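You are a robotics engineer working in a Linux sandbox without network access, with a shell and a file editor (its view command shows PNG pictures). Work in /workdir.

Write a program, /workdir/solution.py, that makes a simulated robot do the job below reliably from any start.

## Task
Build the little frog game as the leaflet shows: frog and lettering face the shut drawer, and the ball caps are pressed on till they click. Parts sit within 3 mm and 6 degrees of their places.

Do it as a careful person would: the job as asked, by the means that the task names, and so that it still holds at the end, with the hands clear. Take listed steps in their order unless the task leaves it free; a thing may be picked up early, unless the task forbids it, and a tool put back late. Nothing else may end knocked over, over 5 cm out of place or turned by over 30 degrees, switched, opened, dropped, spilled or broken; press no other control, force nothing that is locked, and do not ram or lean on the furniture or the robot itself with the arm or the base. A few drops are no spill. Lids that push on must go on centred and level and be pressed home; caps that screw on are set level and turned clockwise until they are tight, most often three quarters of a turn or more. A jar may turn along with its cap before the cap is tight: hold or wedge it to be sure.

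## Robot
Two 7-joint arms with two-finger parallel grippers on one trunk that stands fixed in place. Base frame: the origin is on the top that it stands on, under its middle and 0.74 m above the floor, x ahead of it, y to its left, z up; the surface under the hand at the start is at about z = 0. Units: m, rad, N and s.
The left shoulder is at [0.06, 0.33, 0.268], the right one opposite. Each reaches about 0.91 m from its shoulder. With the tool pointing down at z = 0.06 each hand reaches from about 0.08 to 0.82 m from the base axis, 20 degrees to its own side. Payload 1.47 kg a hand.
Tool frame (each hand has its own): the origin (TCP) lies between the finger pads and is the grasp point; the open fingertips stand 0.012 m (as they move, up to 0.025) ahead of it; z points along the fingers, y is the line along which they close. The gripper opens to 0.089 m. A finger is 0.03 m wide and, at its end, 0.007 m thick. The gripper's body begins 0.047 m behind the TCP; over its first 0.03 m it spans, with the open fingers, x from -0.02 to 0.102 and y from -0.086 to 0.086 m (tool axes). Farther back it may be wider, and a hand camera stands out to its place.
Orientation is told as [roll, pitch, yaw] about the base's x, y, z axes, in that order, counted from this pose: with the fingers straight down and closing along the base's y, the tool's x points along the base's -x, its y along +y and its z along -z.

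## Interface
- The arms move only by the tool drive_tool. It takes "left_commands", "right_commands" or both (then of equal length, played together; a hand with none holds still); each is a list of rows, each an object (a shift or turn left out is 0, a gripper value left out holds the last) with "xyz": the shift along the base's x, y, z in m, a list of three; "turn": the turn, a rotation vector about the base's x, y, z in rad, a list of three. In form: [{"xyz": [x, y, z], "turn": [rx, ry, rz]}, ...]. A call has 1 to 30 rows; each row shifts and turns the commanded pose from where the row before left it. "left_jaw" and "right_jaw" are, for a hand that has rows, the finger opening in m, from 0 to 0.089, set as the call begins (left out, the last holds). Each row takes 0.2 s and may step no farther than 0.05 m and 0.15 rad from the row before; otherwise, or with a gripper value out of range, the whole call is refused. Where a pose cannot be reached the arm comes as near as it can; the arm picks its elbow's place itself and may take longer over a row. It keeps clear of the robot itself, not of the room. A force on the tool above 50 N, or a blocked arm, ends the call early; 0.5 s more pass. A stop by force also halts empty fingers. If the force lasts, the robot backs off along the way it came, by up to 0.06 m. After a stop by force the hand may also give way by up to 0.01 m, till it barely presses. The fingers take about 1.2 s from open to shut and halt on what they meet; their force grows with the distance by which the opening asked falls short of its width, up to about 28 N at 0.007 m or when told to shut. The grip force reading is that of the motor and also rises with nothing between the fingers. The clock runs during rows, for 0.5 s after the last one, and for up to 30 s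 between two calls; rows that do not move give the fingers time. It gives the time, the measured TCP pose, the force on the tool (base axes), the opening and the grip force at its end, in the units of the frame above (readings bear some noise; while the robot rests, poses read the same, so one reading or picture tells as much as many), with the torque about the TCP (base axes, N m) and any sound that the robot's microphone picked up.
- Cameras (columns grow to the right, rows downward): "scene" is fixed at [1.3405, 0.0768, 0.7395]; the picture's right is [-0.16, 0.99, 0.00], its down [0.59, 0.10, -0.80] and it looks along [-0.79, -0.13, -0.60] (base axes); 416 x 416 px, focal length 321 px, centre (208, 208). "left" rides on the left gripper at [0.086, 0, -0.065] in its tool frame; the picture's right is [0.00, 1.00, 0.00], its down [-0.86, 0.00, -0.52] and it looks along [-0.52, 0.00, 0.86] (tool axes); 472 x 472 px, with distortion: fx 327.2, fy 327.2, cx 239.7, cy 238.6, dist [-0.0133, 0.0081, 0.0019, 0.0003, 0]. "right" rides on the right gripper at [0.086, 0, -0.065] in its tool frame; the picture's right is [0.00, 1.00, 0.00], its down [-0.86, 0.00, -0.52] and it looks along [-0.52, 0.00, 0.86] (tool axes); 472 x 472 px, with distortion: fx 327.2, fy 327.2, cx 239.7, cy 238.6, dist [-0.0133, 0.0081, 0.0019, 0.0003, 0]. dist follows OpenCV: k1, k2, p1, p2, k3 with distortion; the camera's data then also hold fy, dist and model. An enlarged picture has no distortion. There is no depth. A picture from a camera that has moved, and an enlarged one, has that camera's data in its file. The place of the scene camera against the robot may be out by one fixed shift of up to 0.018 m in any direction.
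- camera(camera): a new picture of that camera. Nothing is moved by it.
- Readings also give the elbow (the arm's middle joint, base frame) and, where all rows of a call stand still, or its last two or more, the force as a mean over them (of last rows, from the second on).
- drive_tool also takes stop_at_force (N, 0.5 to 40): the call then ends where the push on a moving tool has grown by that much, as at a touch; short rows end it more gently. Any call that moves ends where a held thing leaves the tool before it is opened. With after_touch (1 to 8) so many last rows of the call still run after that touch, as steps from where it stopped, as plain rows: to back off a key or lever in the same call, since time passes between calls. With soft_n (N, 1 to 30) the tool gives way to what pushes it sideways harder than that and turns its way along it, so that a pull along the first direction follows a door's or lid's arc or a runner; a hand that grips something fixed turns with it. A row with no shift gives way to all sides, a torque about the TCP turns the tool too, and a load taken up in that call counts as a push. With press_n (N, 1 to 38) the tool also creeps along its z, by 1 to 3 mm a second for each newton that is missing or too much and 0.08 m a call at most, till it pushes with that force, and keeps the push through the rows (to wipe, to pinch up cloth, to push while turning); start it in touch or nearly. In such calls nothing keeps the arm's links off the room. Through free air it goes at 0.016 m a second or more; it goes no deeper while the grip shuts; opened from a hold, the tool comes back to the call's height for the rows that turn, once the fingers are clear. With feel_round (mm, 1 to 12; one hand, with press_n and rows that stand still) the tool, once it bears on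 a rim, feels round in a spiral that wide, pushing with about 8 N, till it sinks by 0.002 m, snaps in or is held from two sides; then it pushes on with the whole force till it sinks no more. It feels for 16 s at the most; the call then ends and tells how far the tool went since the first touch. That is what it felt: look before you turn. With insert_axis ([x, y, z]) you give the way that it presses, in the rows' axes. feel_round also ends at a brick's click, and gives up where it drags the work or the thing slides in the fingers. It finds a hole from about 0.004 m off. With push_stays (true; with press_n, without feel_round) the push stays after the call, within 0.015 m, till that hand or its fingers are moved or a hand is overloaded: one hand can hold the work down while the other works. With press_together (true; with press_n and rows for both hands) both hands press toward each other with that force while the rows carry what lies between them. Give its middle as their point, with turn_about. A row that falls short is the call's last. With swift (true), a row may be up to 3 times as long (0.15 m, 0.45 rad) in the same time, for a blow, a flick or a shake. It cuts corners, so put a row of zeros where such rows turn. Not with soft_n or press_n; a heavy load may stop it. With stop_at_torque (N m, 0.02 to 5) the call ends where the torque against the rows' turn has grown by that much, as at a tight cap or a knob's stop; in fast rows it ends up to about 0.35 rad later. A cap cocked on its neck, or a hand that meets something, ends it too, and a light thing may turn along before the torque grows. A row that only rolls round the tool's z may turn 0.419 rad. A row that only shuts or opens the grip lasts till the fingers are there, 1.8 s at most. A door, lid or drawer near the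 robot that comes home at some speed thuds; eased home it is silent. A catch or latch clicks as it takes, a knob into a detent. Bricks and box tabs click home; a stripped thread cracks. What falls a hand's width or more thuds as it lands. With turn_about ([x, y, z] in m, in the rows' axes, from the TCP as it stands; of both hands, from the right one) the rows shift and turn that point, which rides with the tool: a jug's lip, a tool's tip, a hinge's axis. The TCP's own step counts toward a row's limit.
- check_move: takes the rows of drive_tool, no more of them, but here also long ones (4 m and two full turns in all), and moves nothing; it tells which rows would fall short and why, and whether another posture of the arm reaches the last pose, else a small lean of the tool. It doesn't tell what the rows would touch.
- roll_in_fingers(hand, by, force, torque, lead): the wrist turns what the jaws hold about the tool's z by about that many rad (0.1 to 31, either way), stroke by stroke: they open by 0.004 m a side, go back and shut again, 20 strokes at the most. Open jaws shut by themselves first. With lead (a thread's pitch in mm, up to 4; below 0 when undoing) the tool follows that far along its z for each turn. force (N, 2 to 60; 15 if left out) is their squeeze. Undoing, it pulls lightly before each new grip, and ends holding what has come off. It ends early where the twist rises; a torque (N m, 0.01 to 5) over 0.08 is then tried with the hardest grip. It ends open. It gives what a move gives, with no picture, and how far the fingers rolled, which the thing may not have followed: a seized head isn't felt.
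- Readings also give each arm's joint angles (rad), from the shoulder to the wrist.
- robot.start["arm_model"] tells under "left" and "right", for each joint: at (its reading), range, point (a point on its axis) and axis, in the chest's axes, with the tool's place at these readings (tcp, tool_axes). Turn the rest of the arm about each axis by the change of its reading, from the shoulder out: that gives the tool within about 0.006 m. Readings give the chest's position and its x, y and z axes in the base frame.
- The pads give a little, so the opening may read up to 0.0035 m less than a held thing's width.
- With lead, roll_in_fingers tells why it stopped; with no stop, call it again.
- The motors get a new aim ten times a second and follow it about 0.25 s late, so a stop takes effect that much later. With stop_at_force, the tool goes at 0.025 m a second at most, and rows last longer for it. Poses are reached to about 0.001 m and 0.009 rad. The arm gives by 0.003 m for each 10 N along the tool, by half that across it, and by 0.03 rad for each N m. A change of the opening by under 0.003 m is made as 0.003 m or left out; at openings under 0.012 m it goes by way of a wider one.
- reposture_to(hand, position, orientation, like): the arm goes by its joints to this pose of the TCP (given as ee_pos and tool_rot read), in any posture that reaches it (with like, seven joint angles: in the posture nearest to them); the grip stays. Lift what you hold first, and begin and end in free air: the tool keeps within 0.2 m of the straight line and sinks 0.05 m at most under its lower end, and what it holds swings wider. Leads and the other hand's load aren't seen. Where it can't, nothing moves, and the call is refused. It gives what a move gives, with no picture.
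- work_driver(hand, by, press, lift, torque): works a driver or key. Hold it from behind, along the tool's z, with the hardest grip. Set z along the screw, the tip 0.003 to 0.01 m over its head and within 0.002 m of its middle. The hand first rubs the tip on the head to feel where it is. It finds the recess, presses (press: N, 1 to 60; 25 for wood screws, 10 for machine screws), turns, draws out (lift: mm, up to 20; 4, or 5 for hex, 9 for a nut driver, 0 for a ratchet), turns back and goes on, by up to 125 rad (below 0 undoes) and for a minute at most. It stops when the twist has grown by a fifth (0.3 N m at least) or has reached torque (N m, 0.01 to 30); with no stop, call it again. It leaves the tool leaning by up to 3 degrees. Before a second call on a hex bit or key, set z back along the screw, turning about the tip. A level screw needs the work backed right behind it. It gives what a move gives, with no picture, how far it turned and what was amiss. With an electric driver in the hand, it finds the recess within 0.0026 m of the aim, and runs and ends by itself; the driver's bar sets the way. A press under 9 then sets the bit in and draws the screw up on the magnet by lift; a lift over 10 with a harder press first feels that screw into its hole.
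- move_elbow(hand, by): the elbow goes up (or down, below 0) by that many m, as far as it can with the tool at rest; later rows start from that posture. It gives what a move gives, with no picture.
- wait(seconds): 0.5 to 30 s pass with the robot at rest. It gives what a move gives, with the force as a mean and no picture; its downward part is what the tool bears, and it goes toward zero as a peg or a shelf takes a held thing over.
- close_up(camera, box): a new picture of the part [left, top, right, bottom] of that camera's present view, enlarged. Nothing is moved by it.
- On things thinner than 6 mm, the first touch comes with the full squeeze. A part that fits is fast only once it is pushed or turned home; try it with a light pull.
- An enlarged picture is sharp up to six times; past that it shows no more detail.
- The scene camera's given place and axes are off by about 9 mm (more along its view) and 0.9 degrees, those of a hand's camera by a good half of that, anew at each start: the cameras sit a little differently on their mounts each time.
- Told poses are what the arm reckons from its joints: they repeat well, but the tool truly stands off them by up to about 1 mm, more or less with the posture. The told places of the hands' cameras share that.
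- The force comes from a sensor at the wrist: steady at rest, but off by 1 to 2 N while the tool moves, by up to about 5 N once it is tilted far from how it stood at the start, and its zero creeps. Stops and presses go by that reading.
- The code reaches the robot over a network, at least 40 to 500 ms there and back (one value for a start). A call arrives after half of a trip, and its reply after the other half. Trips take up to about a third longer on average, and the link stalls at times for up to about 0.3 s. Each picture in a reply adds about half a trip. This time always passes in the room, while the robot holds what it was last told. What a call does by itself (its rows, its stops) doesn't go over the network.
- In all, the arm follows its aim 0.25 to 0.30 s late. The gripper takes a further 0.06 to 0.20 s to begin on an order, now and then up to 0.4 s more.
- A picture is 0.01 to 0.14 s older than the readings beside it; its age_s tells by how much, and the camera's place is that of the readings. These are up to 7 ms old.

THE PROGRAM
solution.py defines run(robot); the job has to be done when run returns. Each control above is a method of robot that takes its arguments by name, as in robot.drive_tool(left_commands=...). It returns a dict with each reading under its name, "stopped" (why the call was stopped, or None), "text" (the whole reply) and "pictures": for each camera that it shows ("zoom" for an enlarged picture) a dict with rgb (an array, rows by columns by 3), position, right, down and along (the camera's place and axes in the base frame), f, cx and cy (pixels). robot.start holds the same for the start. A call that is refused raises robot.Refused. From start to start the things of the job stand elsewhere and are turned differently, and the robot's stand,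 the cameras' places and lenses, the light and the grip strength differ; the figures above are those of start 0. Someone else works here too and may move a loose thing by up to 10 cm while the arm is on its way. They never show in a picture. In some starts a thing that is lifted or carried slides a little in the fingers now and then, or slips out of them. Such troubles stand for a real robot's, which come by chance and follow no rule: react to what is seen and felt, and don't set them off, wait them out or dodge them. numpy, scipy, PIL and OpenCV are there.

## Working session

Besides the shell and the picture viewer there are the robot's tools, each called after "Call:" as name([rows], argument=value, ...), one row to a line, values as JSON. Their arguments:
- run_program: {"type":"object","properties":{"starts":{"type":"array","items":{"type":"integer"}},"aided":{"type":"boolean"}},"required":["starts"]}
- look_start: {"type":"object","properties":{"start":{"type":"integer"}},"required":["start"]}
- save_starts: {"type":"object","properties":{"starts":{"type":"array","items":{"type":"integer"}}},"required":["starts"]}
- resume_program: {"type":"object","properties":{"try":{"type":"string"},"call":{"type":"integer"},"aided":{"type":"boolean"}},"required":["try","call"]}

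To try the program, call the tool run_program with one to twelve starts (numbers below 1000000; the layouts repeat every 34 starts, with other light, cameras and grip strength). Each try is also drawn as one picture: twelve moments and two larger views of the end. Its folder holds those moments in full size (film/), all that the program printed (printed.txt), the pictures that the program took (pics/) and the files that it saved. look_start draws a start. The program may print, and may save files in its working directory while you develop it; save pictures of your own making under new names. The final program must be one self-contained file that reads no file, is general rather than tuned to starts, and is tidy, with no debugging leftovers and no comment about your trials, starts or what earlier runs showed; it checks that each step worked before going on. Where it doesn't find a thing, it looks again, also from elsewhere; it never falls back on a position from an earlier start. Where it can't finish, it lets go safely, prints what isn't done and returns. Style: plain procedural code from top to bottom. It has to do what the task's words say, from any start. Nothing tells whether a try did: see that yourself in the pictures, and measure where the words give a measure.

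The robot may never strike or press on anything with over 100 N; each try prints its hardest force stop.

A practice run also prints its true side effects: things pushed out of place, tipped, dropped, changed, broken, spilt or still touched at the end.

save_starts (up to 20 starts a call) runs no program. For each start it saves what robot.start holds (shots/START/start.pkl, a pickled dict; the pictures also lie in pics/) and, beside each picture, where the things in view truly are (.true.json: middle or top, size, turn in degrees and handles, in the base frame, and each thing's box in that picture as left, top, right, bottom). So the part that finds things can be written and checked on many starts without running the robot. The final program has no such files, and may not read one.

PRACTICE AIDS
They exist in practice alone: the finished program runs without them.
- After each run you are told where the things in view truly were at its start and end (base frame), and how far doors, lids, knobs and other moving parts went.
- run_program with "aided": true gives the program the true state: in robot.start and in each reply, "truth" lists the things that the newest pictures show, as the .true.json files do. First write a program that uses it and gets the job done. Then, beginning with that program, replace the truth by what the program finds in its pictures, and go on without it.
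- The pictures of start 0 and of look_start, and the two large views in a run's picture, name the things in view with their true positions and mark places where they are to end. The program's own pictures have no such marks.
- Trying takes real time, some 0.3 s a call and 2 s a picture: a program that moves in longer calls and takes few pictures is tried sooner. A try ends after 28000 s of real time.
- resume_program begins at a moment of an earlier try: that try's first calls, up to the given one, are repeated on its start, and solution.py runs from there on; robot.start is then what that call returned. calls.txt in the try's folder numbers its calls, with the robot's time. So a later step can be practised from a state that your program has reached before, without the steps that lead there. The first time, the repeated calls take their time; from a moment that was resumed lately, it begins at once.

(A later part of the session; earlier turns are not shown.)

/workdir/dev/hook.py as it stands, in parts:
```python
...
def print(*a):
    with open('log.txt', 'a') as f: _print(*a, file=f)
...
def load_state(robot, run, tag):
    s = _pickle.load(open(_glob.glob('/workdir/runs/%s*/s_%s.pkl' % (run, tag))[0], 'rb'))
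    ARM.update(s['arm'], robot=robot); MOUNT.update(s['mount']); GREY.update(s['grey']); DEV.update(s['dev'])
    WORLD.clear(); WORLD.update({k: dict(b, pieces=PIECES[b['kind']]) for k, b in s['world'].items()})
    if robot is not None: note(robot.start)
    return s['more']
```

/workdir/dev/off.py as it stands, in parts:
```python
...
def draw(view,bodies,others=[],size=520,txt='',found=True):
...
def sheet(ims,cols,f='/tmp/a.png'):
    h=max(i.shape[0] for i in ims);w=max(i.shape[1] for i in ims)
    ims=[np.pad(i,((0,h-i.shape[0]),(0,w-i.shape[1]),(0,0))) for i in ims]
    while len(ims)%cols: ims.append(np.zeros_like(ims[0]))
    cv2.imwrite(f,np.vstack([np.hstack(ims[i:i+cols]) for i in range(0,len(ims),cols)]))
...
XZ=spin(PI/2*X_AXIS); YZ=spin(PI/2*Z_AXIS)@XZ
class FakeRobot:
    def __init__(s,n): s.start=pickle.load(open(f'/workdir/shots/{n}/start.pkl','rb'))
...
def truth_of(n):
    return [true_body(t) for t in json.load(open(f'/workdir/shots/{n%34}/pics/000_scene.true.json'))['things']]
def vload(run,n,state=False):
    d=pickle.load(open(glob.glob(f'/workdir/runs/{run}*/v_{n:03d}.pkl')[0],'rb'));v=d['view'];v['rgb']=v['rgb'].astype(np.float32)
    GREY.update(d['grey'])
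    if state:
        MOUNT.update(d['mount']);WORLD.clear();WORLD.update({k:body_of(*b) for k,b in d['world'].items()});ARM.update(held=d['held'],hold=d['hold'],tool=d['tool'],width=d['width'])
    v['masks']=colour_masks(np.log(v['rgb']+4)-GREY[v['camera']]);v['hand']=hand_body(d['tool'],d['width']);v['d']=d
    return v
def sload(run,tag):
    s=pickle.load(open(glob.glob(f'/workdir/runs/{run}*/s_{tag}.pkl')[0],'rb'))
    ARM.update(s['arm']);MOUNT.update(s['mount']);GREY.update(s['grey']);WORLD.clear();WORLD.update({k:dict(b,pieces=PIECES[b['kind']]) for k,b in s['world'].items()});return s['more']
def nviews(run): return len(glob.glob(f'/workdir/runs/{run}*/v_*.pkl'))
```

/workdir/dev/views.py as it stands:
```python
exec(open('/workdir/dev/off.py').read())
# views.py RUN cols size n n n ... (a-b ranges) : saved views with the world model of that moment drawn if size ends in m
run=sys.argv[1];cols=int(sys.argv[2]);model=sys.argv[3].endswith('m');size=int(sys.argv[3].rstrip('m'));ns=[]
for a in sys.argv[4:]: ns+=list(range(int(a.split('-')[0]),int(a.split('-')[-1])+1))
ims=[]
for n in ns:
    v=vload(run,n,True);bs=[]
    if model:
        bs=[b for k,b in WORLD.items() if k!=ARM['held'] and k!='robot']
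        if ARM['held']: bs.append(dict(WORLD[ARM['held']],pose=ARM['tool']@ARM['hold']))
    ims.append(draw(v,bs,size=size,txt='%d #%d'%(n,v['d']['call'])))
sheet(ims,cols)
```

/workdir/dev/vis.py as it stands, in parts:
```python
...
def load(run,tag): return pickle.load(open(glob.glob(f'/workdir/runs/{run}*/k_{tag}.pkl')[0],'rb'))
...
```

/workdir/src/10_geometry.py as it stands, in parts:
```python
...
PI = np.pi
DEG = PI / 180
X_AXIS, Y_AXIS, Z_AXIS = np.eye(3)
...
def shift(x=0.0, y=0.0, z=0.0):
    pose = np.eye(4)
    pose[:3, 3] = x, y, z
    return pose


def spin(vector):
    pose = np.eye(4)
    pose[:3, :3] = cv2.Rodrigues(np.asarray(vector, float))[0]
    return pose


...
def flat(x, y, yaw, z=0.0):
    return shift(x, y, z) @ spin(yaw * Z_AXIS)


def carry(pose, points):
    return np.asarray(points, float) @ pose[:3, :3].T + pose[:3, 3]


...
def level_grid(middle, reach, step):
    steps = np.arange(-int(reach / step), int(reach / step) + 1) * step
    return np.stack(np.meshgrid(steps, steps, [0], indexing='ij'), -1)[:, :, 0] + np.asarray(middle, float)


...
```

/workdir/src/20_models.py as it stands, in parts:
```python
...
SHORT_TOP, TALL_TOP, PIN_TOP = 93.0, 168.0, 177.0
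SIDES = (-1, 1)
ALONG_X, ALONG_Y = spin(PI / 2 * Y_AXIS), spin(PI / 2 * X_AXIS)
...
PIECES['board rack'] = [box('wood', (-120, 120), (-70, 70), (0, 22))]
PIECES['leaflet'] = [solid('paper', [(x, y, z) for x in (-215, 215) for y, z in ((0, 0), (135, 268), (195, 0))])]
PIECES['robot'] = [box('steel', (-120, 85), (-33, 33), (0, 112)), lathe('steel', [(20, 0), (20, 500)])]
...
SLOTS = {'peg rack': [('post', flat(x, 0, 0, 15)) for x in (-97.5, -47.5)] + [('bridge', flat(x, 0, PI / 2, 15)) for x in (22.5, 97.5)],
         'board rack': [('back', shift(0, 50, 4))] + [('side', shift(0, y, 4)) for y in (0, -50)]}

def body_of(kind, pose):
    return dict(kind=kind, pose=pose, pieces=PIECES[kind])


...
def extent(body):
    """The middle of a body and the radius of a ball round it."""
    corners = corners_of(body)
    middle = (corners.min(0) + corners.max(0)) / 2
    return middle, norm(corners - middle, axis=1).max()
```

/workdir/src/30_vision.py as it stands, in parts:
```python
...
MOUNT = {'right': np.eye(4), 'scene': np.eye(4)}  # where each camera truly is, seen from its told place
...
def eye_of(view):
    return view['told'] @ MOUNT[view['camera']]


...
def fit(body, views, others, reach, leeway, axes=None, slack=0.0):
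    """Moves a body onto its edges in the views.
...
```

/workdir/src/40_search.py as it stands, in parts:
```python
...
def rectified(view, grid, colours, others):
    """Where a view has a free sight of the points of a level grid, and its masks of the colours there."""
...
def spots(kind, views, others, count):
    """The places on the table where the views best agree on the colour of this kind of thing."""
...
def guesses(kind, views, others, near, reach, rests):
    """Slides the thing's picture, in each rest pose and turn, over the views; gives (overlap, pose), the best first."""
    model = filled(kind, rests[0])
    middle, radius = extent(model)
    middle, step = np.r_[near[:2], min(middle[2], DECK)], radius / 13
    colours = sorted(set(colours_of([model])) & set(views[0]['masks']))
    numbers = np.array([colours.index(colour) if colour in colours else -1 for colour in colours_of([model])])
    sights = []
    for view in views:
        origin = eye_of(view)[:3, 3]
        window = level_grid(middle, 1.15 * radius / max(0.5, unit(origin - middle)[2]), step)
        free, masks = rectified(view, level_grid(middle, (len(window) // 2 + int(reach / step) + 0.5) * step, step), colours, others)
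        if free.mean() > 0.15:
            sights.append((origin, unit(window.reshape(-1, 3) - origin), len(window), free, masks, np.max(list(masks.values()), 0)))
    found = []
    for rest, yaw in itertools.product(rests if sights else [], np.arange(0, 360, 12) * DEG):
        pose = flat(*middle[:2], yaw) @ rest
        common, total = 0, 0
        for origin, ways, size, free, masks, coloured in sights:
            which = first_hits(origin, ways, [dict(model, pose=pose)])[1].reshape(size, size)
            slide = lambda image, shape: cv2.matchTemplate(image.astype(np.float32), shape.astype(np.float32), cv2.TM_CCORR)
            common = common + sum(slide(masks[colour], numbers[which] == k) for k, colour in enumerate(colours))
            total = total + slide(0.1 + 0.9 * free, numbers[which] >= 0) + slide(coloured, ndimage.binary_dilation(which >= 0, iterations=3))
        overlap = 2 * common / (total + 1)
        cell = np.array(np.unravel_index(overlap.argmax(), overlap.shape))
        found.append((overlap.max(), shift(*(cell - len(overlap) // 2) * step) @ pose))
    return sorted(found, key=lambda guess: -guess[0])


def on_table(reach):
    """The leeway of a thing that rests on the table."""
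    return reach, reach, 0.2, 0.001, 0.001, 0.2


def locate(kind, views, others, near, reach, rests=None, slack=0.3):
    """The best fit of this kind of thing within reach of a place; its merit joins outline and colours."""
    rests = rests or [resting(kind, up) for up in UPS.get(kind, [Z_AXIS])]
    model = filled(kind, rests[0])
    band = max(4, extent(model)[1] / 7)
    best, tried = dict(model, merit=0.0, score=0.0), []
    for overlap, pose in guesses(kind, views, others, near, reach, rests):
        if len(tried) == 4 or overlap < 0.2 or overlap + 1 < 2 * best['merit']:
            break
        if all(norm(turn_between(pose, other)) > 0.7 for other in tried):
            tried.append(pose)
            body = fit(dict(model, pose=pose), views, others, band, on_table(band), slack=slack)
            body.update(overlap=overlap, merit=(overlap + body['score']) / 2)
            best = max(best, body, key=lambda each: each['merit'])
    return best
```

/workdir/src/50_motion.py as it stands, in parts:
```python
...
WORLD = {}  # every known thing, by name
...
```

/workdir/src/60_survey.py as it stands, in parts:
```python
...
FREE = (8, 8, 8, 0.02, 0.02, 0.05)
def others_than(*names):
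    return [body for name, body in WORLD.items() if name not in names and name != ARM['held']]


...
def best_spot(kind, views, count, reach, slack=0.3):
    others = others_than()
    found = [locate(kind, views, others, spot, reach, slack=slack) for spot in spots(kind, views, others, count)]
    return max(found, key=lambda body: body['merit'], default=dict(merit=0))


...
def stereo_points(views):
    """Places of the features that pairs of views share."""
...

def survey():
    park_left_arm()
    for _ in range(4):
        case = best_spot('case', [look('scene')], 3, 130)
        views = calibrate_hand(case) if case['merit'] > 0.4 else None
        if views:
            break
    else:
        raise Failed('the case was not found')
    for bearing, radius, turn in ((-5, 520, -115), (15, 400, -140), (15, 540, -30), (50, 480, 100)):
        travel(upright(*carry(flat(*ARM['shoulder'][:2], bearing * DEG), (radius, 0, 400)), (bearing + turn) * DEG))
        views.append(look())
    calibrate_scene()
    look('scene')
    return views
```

```bash
cd /workdir; grep -h calib runs/0{19,2?}_*/log.txt | cut -c1-200
```

```text
calib right [443.6 -64.9  -0.1  -0.    0.   51.1] 0.6951322442250605 [ -1.3  -1.7 -10.   -0.3  -8.5  10. ] [np.float64(0.86), np.float64(0.8), np.float64(0.96), np.float64(0.92)]
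calib scene [443.6 -64.9   0.   -0.   -0.   51.1] 0.03481790998934848 [ 7.4  9.4 -1.1  0.5  5.   4.9] [np.float64(0.96)]
calib scene [443.6 -64.9  -0.   -0.    0.   51.1] 0.01554891326525893 [ 6.5  7.3 -4.4 -1.7  6.1  3. ] [np.float64(0.96)]
calib right [ 441.3  -45.1    0.1    0.    -0.  -111.2] 0.5920301093733463 [ -2.2   3.8  14.3   1.  -10.7   5.1] [np.float64(0.9), np.float64(0.91), np.float64(0.94), np.float64(0.91)]
calib scene [ 441.3  -45.1    0.     0.     0.  -111.2] 0.052381206419129585 [ 6.5 -5.9 11.5 -5.6 -7.5 -2.1] [np.float64(0.97)]
calib scene [ 441.3  -45.1   -0.     0.    -0.  -111.2] 0.009041058997277076 [ 5.9 -4.4  8.8 -4.9 -7.3 -3.4] [np.float64(0.92)]
calib right [504.9 -77.9  -0.4   0.    0.   91.8] 0.8102561700077234 [-3.4  4.6 -5.4  6.9  7.8 -8.1] [np.float64(0.84), np.float64(0.93), np.float64(0.86), np.float64(0.86)]
calib scene [504.9 -77.9   0.   -0.   -0.   91.8] 0.13333627973339238 [-7.9 15.8 16.6 -6.8 11.2 19.2] [np.float64(0.96)]
calib scene [504.9 -77.9  -0.   -0.    0.   91.8] 0.007686258689514796 [-9.1 15.8 14.5 -7.  12.4 19.9] [np.float64(0.95)]
calib right [387.2 -94.2  -0.   -0.    0.   50. ] 0.9168861754269657 [  3.2  -0.3 -16.2 -13.6  -0.5  -0.9] [np.float64(0.88), np.float64(0.79), np.float64(0.94), np.float64(0.92)]
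calib scene [387.2 -94.2  -0.   -0.   -0.   50. ] 0.07451641443913876 [10.7 -0.9 -6.3 10.7  5.6 -7.3] [np.float64(0.96)]
calib scene [387.2 -94.2  -0.    0.    0.   50. ] 0.01349608805100342 [  9.8  -3.9 -11.2   8.8   6.4  -8.5] [np.float64(0.94)]
calib right [492.6   6.6   0.1  -0.1  -0.1 130.5] 0.6627042146067822 [ 1.1  0.2 -0.2 -1.   8.6  3.2] [np.float64(0.93), np.float64(0.92), np.float64(0.93), np.float64(0.8)]
calib scene [492.6   6.6   0.   -0.    0.  130.5] 0.10380923856467751 [-14.4   0.7  10.5  -6.7  14.9 -14.1] [np.float64(0.94)]
calib scene [492.6   6.6  -0.    0.    0.  130.5] 0.009963350054848719 [-15.2   0.6   9.2  -7.1  15.6 -15.6] [np.float64(0.95)]
calib right [443.9 -63.5  -0.4  -0.    0.  129.6] 0.9997390519147441 [ 5.6 -3.7 -5.7 -7.6  6.3 -3.2] [np.float64(0.95), np.float64(0.9), np.float64(0.91), np.float64(0.91)]
calib scene [443.9 -63.5   0.   -0.   -0.  129.6] 0.0581147197365145 [ 6.  19.1 11.4  4.9 -8.4 -3.8] [np.float64(0.94)]
calib scene [443.9 -63.5  -0.    0.   -0.  129.6] 0.019081266969699993 [  9.1  19.1   8.    4.5 -11.2  -4.5] [np.float64(0.96)]
calib right [ 427.7 -102.3    0.    -0.    -0.1  135.2] 0.7474925526012138 [-6.6  0.5  9.9  4.8 10.3  5.8] [np.float64(0.94), np.float64(0.86), np.float64(0.92), np.float64(0.82)]
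calib scene [ 427.7 -102.3    0.    -0.    -0.   135.2] 0.1615771043353131 [ 4.6 13.8 22.3 -2.1 -5.3 23.3] [np.float64(0.96)]
calib scene [ 427.7 -102.3    0.    -0.     0.   135.2] 0.01536107894205791 [ 3.3 16.  23.5  0.2 -4.2 24.3] [np.float64(0.93)]
calib right [ 362.1 -135.3   -0.1   -0.    -0.   135.2] 0.9081527129463992 [-4.2  2.1 -7.9 -2.   3.7  3.9] [np.float64(0.95), np.float64(0.9), np.float64(0.92), np.float64(0.79)]
calib scene [ 362.1 -135.3    0.     0.     0.   135.2] 0.07681628995830356 [  2.2   2.9  -0.1 -11.1   4.5  -4.8] [np.float64(0.93)]
calib scene [ 362.1 -135.3   -0.     0.     0.   135.2] 0.006674112536204192 [  1.4   2.5  -2.8 -11.9   5.3  -5.7] [np.float64(0.92)]grep: runs/02?_*/log.txt: No such file or directory
```

```bash
cd /workdir; python - <<'E'
p='/workdir/dev/off.py';s=open(p).read()
s=s.replace("class FakeRobot","""def rundir(run):
    a=str(run).split('.');return glob.glob('/workdir/runs/%03d_start%s'%(int(a[0]),a[1] if len(a)>1 else '*'))[0]
def startof(run): return int(rundir(run).split('start')[1])
class FakeRobot""")
s=s.replace("glob.glob(f'/workdir/runs/{run}*/v_{n:03d}.pkl')[0]","rundir(run)+f'/v_{n:03d}.pkl'").replace("glob.glob(f'/workdir/runs/{run}*/s_{tag}.pkl')[0]","rundir(run)+f'/s_{tag}.pkl'").replace("f'/workdir/runs/{run}*/v_*.pkl'","rundir(run)+'/v_*.pkl'")
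open(p,'w').write(s)
p='/workdir/dev/hook.py';s=open(p).read()
s=s.replace("    s = _pickle.load(open(_glob.glob('/workdir/runs/%s*/s_%s.pkl' % (run, tag))[0], 'rb'))","    a = str(run).split('.')\n    s = _pickle.load(open(_glob.glob('/workdir/runs/%03d_start%s/s_%s.pkl' % (int(a[0]), a[1] if len(a) > 1 else '*', tag))[0], 'rb'))")
open(p,'w').write(s)
E
cat > /tmp/t.py <<'E'
exec(open('/workdir/dev/off.py').read())
for run in ['18']+['19.%d'%k for k in (1,2,3,5,7,8,10,11)]:
    sload(run,'survey');V=[vload(run,n) for n in range(2,10)];tr=truth_of(startof(run))
    L=[b for b in tr if b['kind']=='leaflet']
    t0=time.time();P=stereo_points(V);t1=time.time()-t0
    zs=[]
    for v in V:
        c=fit(WORLD['case'],[v],[],4,FREE);zs.append(carry(inv(eye_of(v)),c['pose'][:3,3]+[0,0,58])[2]-carry(inv(eye_of(v)),WORLD['case']['pose'][:3,3]+[0,0,58])[2] if c['score']>.6 else np.nan)
    print(run,'mount z %.1f'%MOUNT['right'][2,3],'depth err',np.array(zs))
    if not L: continue
    for flip in (0,1):
        T=L[0]['pose']@shift(0,96.5,0)@spin(flip*PI*Z_AXIS)@shift(0,-96.5,0)
        q=carry(inv(T),P);q=q[(abs(q[:,0])<260)&(abs(q[:,1]-96)<120)&(q[:,2]>15)]
        d=q[:,1]-q[:,2]/np.tan(63*DEG);m=abs(d-np.median(d))<6
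        if m.sum()>len(q)*.6:
            A=np.c_[np.ones(m.sum()),q[m][:,[0,2]]];k=np.linalg.lstsq(A,q[m,1],rcond=None)[0]
            print('   flip',flip,len(P),m.sum(),'%.1fs'%t1,'foot %.1f yaw %.2f lean %.1f'%(k[0],k[1]/DEG,np.arctan2(1,k[2])/DEG),'x',q[m,0].min().round(),q[m,0].max().round(),'z',q[m,2].min().round(),q[m,2].max().round(),'rms %.2f'%(A@k-q[m,1]).std())
E
python /tmp/t.py
```

```text
18 mount z 5.8 depth err [-0.37 -0.28 -0.43 -0.28 -0.52 -1.06 -0.22 -0.54]
   flip 0 646 296 0.6s foot -4.1 yaw -0.42 lean 60.3 x -165.0 206.0 z 16.0 199.0 rms 1.46
19.1 mount z -10.0 depth err [-0.55 -0.48 -0.4   0.02 -1.66 -0.89 -0.77 -1.31]
   flip 0 551 277 0.5s foot -0.8 yaw 0.17 lean 60.4 x -216.0 196.0 z 17.0 200.0 rms 1.56
19.2 mount z -16.2 depth err [-1.17 -0.57 -0.37 -0.02 -2.16 -1.03 -1.46 -1.37]
   flip 0 624 314 0.5s foot -2.5 yaw -0.24 lean 60.6 x -218.0 200.0 z 15.0 204.0 rms 1.45
19.3 mount z -0.2 depth err [-0.54 -0.28 -0.18 -0.07   nan  1.37 -0.25 -0.13]
   flip 0 685 389 0.5s foot -2.1 yaw 0.59 lean 60.3 x -196.0 200.0 z 15.0 216.0 rms 1.35
19.5 mount z -5.7 depth err [ 0.    0.19  0.32  0.53 -0.27 -0.07  0.92  0.49]
   flip 0 652 303 0.6s foot -2.7 yaw 0.17 lean 60.2 x -158.0 213.0 z 18.0 224.0 rms 1.24
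19.7 mount z 9.9 depth err [-0.37 -0.56 -0.3   0.3   0.2  -0.8   0.05  0.44]
   flip 0 665 323 0.4s foot -1.5 yaw -0.13 lean 60.3 x -195.0 200.0 z 20.0 242.0 rms 1.37
19.8 mount z -7.9 depth err [-0.48 -0.36 -0.35  0.37 -0.49 -0.38 -1.46 -1.25]
   flip 0 694 272 0.5s foot -3.6 yaw 0.07 lean 60.3 x -217.0 198.0 z 17.0 206.0 rms 1.55
19.10 mount z 14.3 depth err [-0.54 -0.56 -0.6  -0.29 -0.14 -0.41 -1.02 -1.07]
19.11 mount z -5.4 depth err [-0.14 -0.4  -0.12  0.27 -1.36 -1.46 -1.28 -1.76]
   flip 0 602 314 0.5s foot -0.6 yaw -0.37 lean 60.4 x -217.0 200.0 z 16.0 241.0 rms 1.56
```

```bash
cd /workdir; python - <<'E'
p='/workdir/src/20_models.py';s=open(p).read()
s=s.replace("for x in (-215, 215) for y, z in ((0, 0), (135, 268), (195, 0))","for x in (-230, 230) for y, z in ((0, 0), (268 * LEAN, 268), (197, 0))")
s=s.replace("SIDES = (-1, 1)","LEAN = 1 / np.tan(60 * DEG)  # how far the leaflet's face leans back for each mm of height\nSIDES = (-1, 1)")
open(p,'w').write(s)
p='/workdir/src/40_search.py';s=open(p).read()
s=s.replace('''def on_table(reach)''','''def clearest(views, others, middle, radius, count):
    """The views that show a place best."""
    def worth(view):
        sight = eye_of(view)[:3, 3] - middle
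        free = rectified(view, level_grid(middle, radius, radius / 4), [], others)[0]
        return free.mean() ** 2 * view['f'] * sight[2] / (sight @ sight)
    worths = np.array([worth(view) for view in views])
    return [views[k] for k in np.argsort(-worths)[:count] if worths[k] >= 0.3 * worths.max()]


def on_table(reach)''')
s=s.replace("""    band = max(4, extent(model)[1] / 7)
""","""    middle, radius = extent(model)
    band, views = max(4, radius / 7), clearest(views, others, np.r_[near[:2], middle[2]], radius, 3)
""")
open(p,'w').write(s)
p='/workdir/src/60_survey.py';s=open(p).read()
s=s.replace('''def survey():''','''def find_leaflet(views):
    """The leaflet is the leaning plane that holds the most features."""
    points = stereo_points(views)
    points = points[(points[:, 2] > 20) & (points[:, 2] < 270)]
    best = np.zeros(0, bool), None
    for yaw in np.arange(360) * DEG if len(points) else []:
        backs = points @ [-np.sin(yaw), np.cos(yaw), -LEAN]
        near = abs(backs - backs[:, None]) < 4
        if near.sum(1).max() > best[0].sum():
            best = near[near.sum(1).argmax()], yaw
    if best[0].sum() > 50 and np.ptp(points[best[0], 2]) > 100:
        along, back, up = carry(flat(0, 0, -best[1]), points[best[0]]).T
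        slope, foot = np.polyfit(along, back - LEAN * up, 1)
        middle = np.quantile(along, [0.01, 0.99]).mean()
        WORLD['leaflet'] = body_of('leaflet', flat(0, 0, best[1]) @ flat(middle, foot + slope * middle, slope))


def find_things(views):
    """Adds what is still unknown and is seen in the views to the world."""
    if 'leaflet' not in WORLD:
        find_leaflet(views)
    for kind, reach in (('drawer', 80), ('board rack', 90), ('peg rack', 110), ('frog', 30)):
        body = best_spot(kind, views, 3, reach) if kind not in WORLD else dict(merit=0)
        if body['merit'] > 0.5:
            WORLD[kind] = dict(body_of(kind, body['pose']), merit=body['merit'])
            for number, (part, slot) in enumerate(SLOTS.get(kind, [])):
                WORLD[new_name(part)] = dict(body_of(part, body['pose'] @ slot), rack=kind)
    reds = [max((locate(kind, views, others_than(), spot, 20) for kind in ('cap', 'wheel')), key=lambda body: body['merit'])
            for spot in spots('cap', views, others_than(), 6)]
    for body in sorted(reds, key=lambda body: -body['merit']):
        if body['merit'] > 0.5 and new_name(body['kind']) and all(norm(extent(body)[0] - extent(other)[0]) > 22 for other in others_than()):
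            WORLD[new_name(body['kind'])] = dict(body_of(body['kind'], body['pose']), merit=body['merit'])


def new_name(kind):
    return next((name for name in PARTS if name.split()[0] == kind and name not in WORLD), None)


def survey():''')
open(p,'w').write(s)
p='/workdir/src/20_models.py';s=open(p).read()
s=s.replace('''

def body_of(kind, pose):''','''PARTS = ['drawer', 'frog', 'bridge 1', 'bridge 2', 'post 1', 'post 2', 'wheel', 'back', 'side 1', 'side 2', 'cap 1', 'cap 2']


def body_of(kind, pose):''')
open(p,'w').write(s)
E
cat >> dev/off.py <<'E'
SYM={'cap':360,'wheel':180,'post':180,'bridge':180}
def errs(tr):
    o=[]
    for k,b in WORLD.items():
        c=[t for t in tr if t['kind']==b['kind']]
        if not c: continue
        t=min(c,key=lambda t:norm(extent(t)[0]-extent(b)[0]));d=norm(extent(t)[0]-extent(b)[0])
        ax=2 if b['kind']=='cap' else 0
        a=(np.arctan2(*b['pose'][1::-1,ax])-np.arctan2(*t['pose'][1::-1,ax]))/DEG;m=SYM.get(b['kind'],360);a=(a+m/2)%m-m/2
        o.append('%s %.0f/%.0f'%(k,d,a)+('(%.2f)'%b['merit'] if 'merit' in b else '')+(' !!!' if d>8 or abs(a)>12 else ''))
    return '  '.join(o)+' missing %s'%[p for p in PARTS if p not in WORLD]
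E
cat > /tmp/t.py <<'E'
exec(open('/workdir/dev/off.py').read())
for run in ['18']+['19.%d'%k for k in (1,2,3,5,7,8,10,11)]:
    sload(run,'survey');V=[vload(run,n) for n in range(2,10)];tr=truth_of(startof(run))
    t0=time.time();find_things(V);print(run,'%.1fs'%(time.time()-t0),errs(tr),[round(WORLD[k]['merit'],2) for k in SLOTS if k in WORLD])
    if run=='18': sheet([draw(v,others_than('robot'),size=470) for v in V],4)
E
python /tmp/t.py
```

```text
18 5.5s case 2/0  leaflet 26/-1 !!!  drawer 4/0(0.88)  back 3/-0  side 1 2/-0  side 2 3/-0  post 1 2/-0  post 2 2/-0  bridge 1 2/-0  bridge 2 1/-0  frog 3/-0(0.90)  cap 1 3/1(0.94)  wheel 3/1(0.93)  cap 2 5/-2(0.93) missing [] [np.float64(0.85), np.float64(0.85)]
19.1 6.0s case 2/0  leaflet 6/0  drawer 1/-0(0.86)  back 2/-0  side 1 3/-0  side 2 3/-0  post 1 3/-0  post 2 3/-0  bridge 1 2/-0  bridge 2 3/-0  frog 2/-0(0.91)  wheel 1/-0(0.92)  cap 1 2/0(0.92)  cap 2 2/-1(0.91) missing [] [np.float64(0.85), np.float64(0.84)]
19.2 5.0s case 2/-0  leaflet 7/-0  drawer 2/-0(0.89)  back 3/-0  side 1 2/-0  side 2 3/-0  post 1 1/-0  post 2 1/-0  bridge 1 2/-0  bridge 2 1/-0  frog 2/-0(0.91)  cap 1 1/-0(0.94)  cap 2 2/-0(0.91)  wheel 2/0(0.91) missing [] [np.float64(0.83), np.float64(0.85)]
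19.3 4.7s case 2/0  leaflet 4/1  drawer 2/1(0.93)  back 2/0  side 1 2/0  side 2 3/0  post 1 3/0  post 2 3/0  bridge 1 3/0  bridge 2 2/0  frog 2/0(0.94)  cap 1 2/0(0.95)  wheel 2/0(0.94)  cap 2 1/1(0.93) missing [] [np.float64(0.83), np.float64(0.84)]
19.5 4.8s case 2/-0  leaflet 21/0 !!!  drawer 2/0(0.91)  back 0/-0  side 1 1/-0  side 2 0/-0  post 1 1/-0  post 2 2/-0  bridge 1 2/-0  bridge 2 2/-0  frog 1/0(0.91)  wheel 2/0(0.93)  cap 1 4/-179(0.92) !!!  cap 2 2/-2(0.90) missing [] [np.float64(0.81), np.float64(0.85)]
19.7 5.2s case 1/0  leaflet 9/-0 !!!  drawer 1/-0(0.92)  back 2/-0  side 1 2/-0  side 2 2/-0  post 1 1/-0  post 2 1/-0  bridge 1 1/-0  bridge 2 1/-0  frog 1/0(0.91)  cap 1 1/0(0.95)  wheel 1/0(0.93)  cap 2 2/3(0.93) missing [] [np.float64(0.84), np.float64(0.85)]
19.8 5.1s case 1/0  leaflet 25/0 !!!  drawer 2/-0(0.92)  back 1/-0  side 1 1/-0  side 2 1/-0  post 1 1/0  post 2 1/0  bridge 1 1/0  bridge 2 1/0  frog 2/-0(0.92)  cap 1 2/0(0.95)  cap 2 5/-179(0.94) !!!  wheel 2/0(0.92) missing [] [np.float64(0.86), np.float64(0.89)]
19.10 5.5s case 1/-0  drawer 2/0(0.93)  back 1/-0  side 1 0/-0  side 2 0/-0  post 1 1/-0  post 2 2/-0  bridge 1 1/-0  bridge 2 1/-0  frog 1/-1(0.90)  cap 1 2/-0(0.95)  wheel 1/-0(0.94)  cap 2 1/-0(0.92) missing [] [np.float64(0.84), np.float64(0.84)]
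19.11 5.0s case 1/-0  leaflet 6/-0  drawer 2/0(0.91)  back 2/-0  side 1 2/-0  side 2 2/-0  post 1 1/0  post 2 1/0  bridge 1 1/0  bridge 2 1/0  frog 1/0(0.91)  cap 1 1/2(0.94)  wheel 1/0(0.94)  cap 2 2/-0(0.93) missing [] [np.float64(0.83), np.float64(0.85)]
```

```bash
cd /workdir
python dev/views.py 19.10 4 470 1-12; for n in $(seq 0 33); do grep -L leaflet shots/$n/pics/000_scene.true.json; done
```

```text
shots/6/pics/000_scene.true.json
shots/10/pics/000_scene.true.json
```

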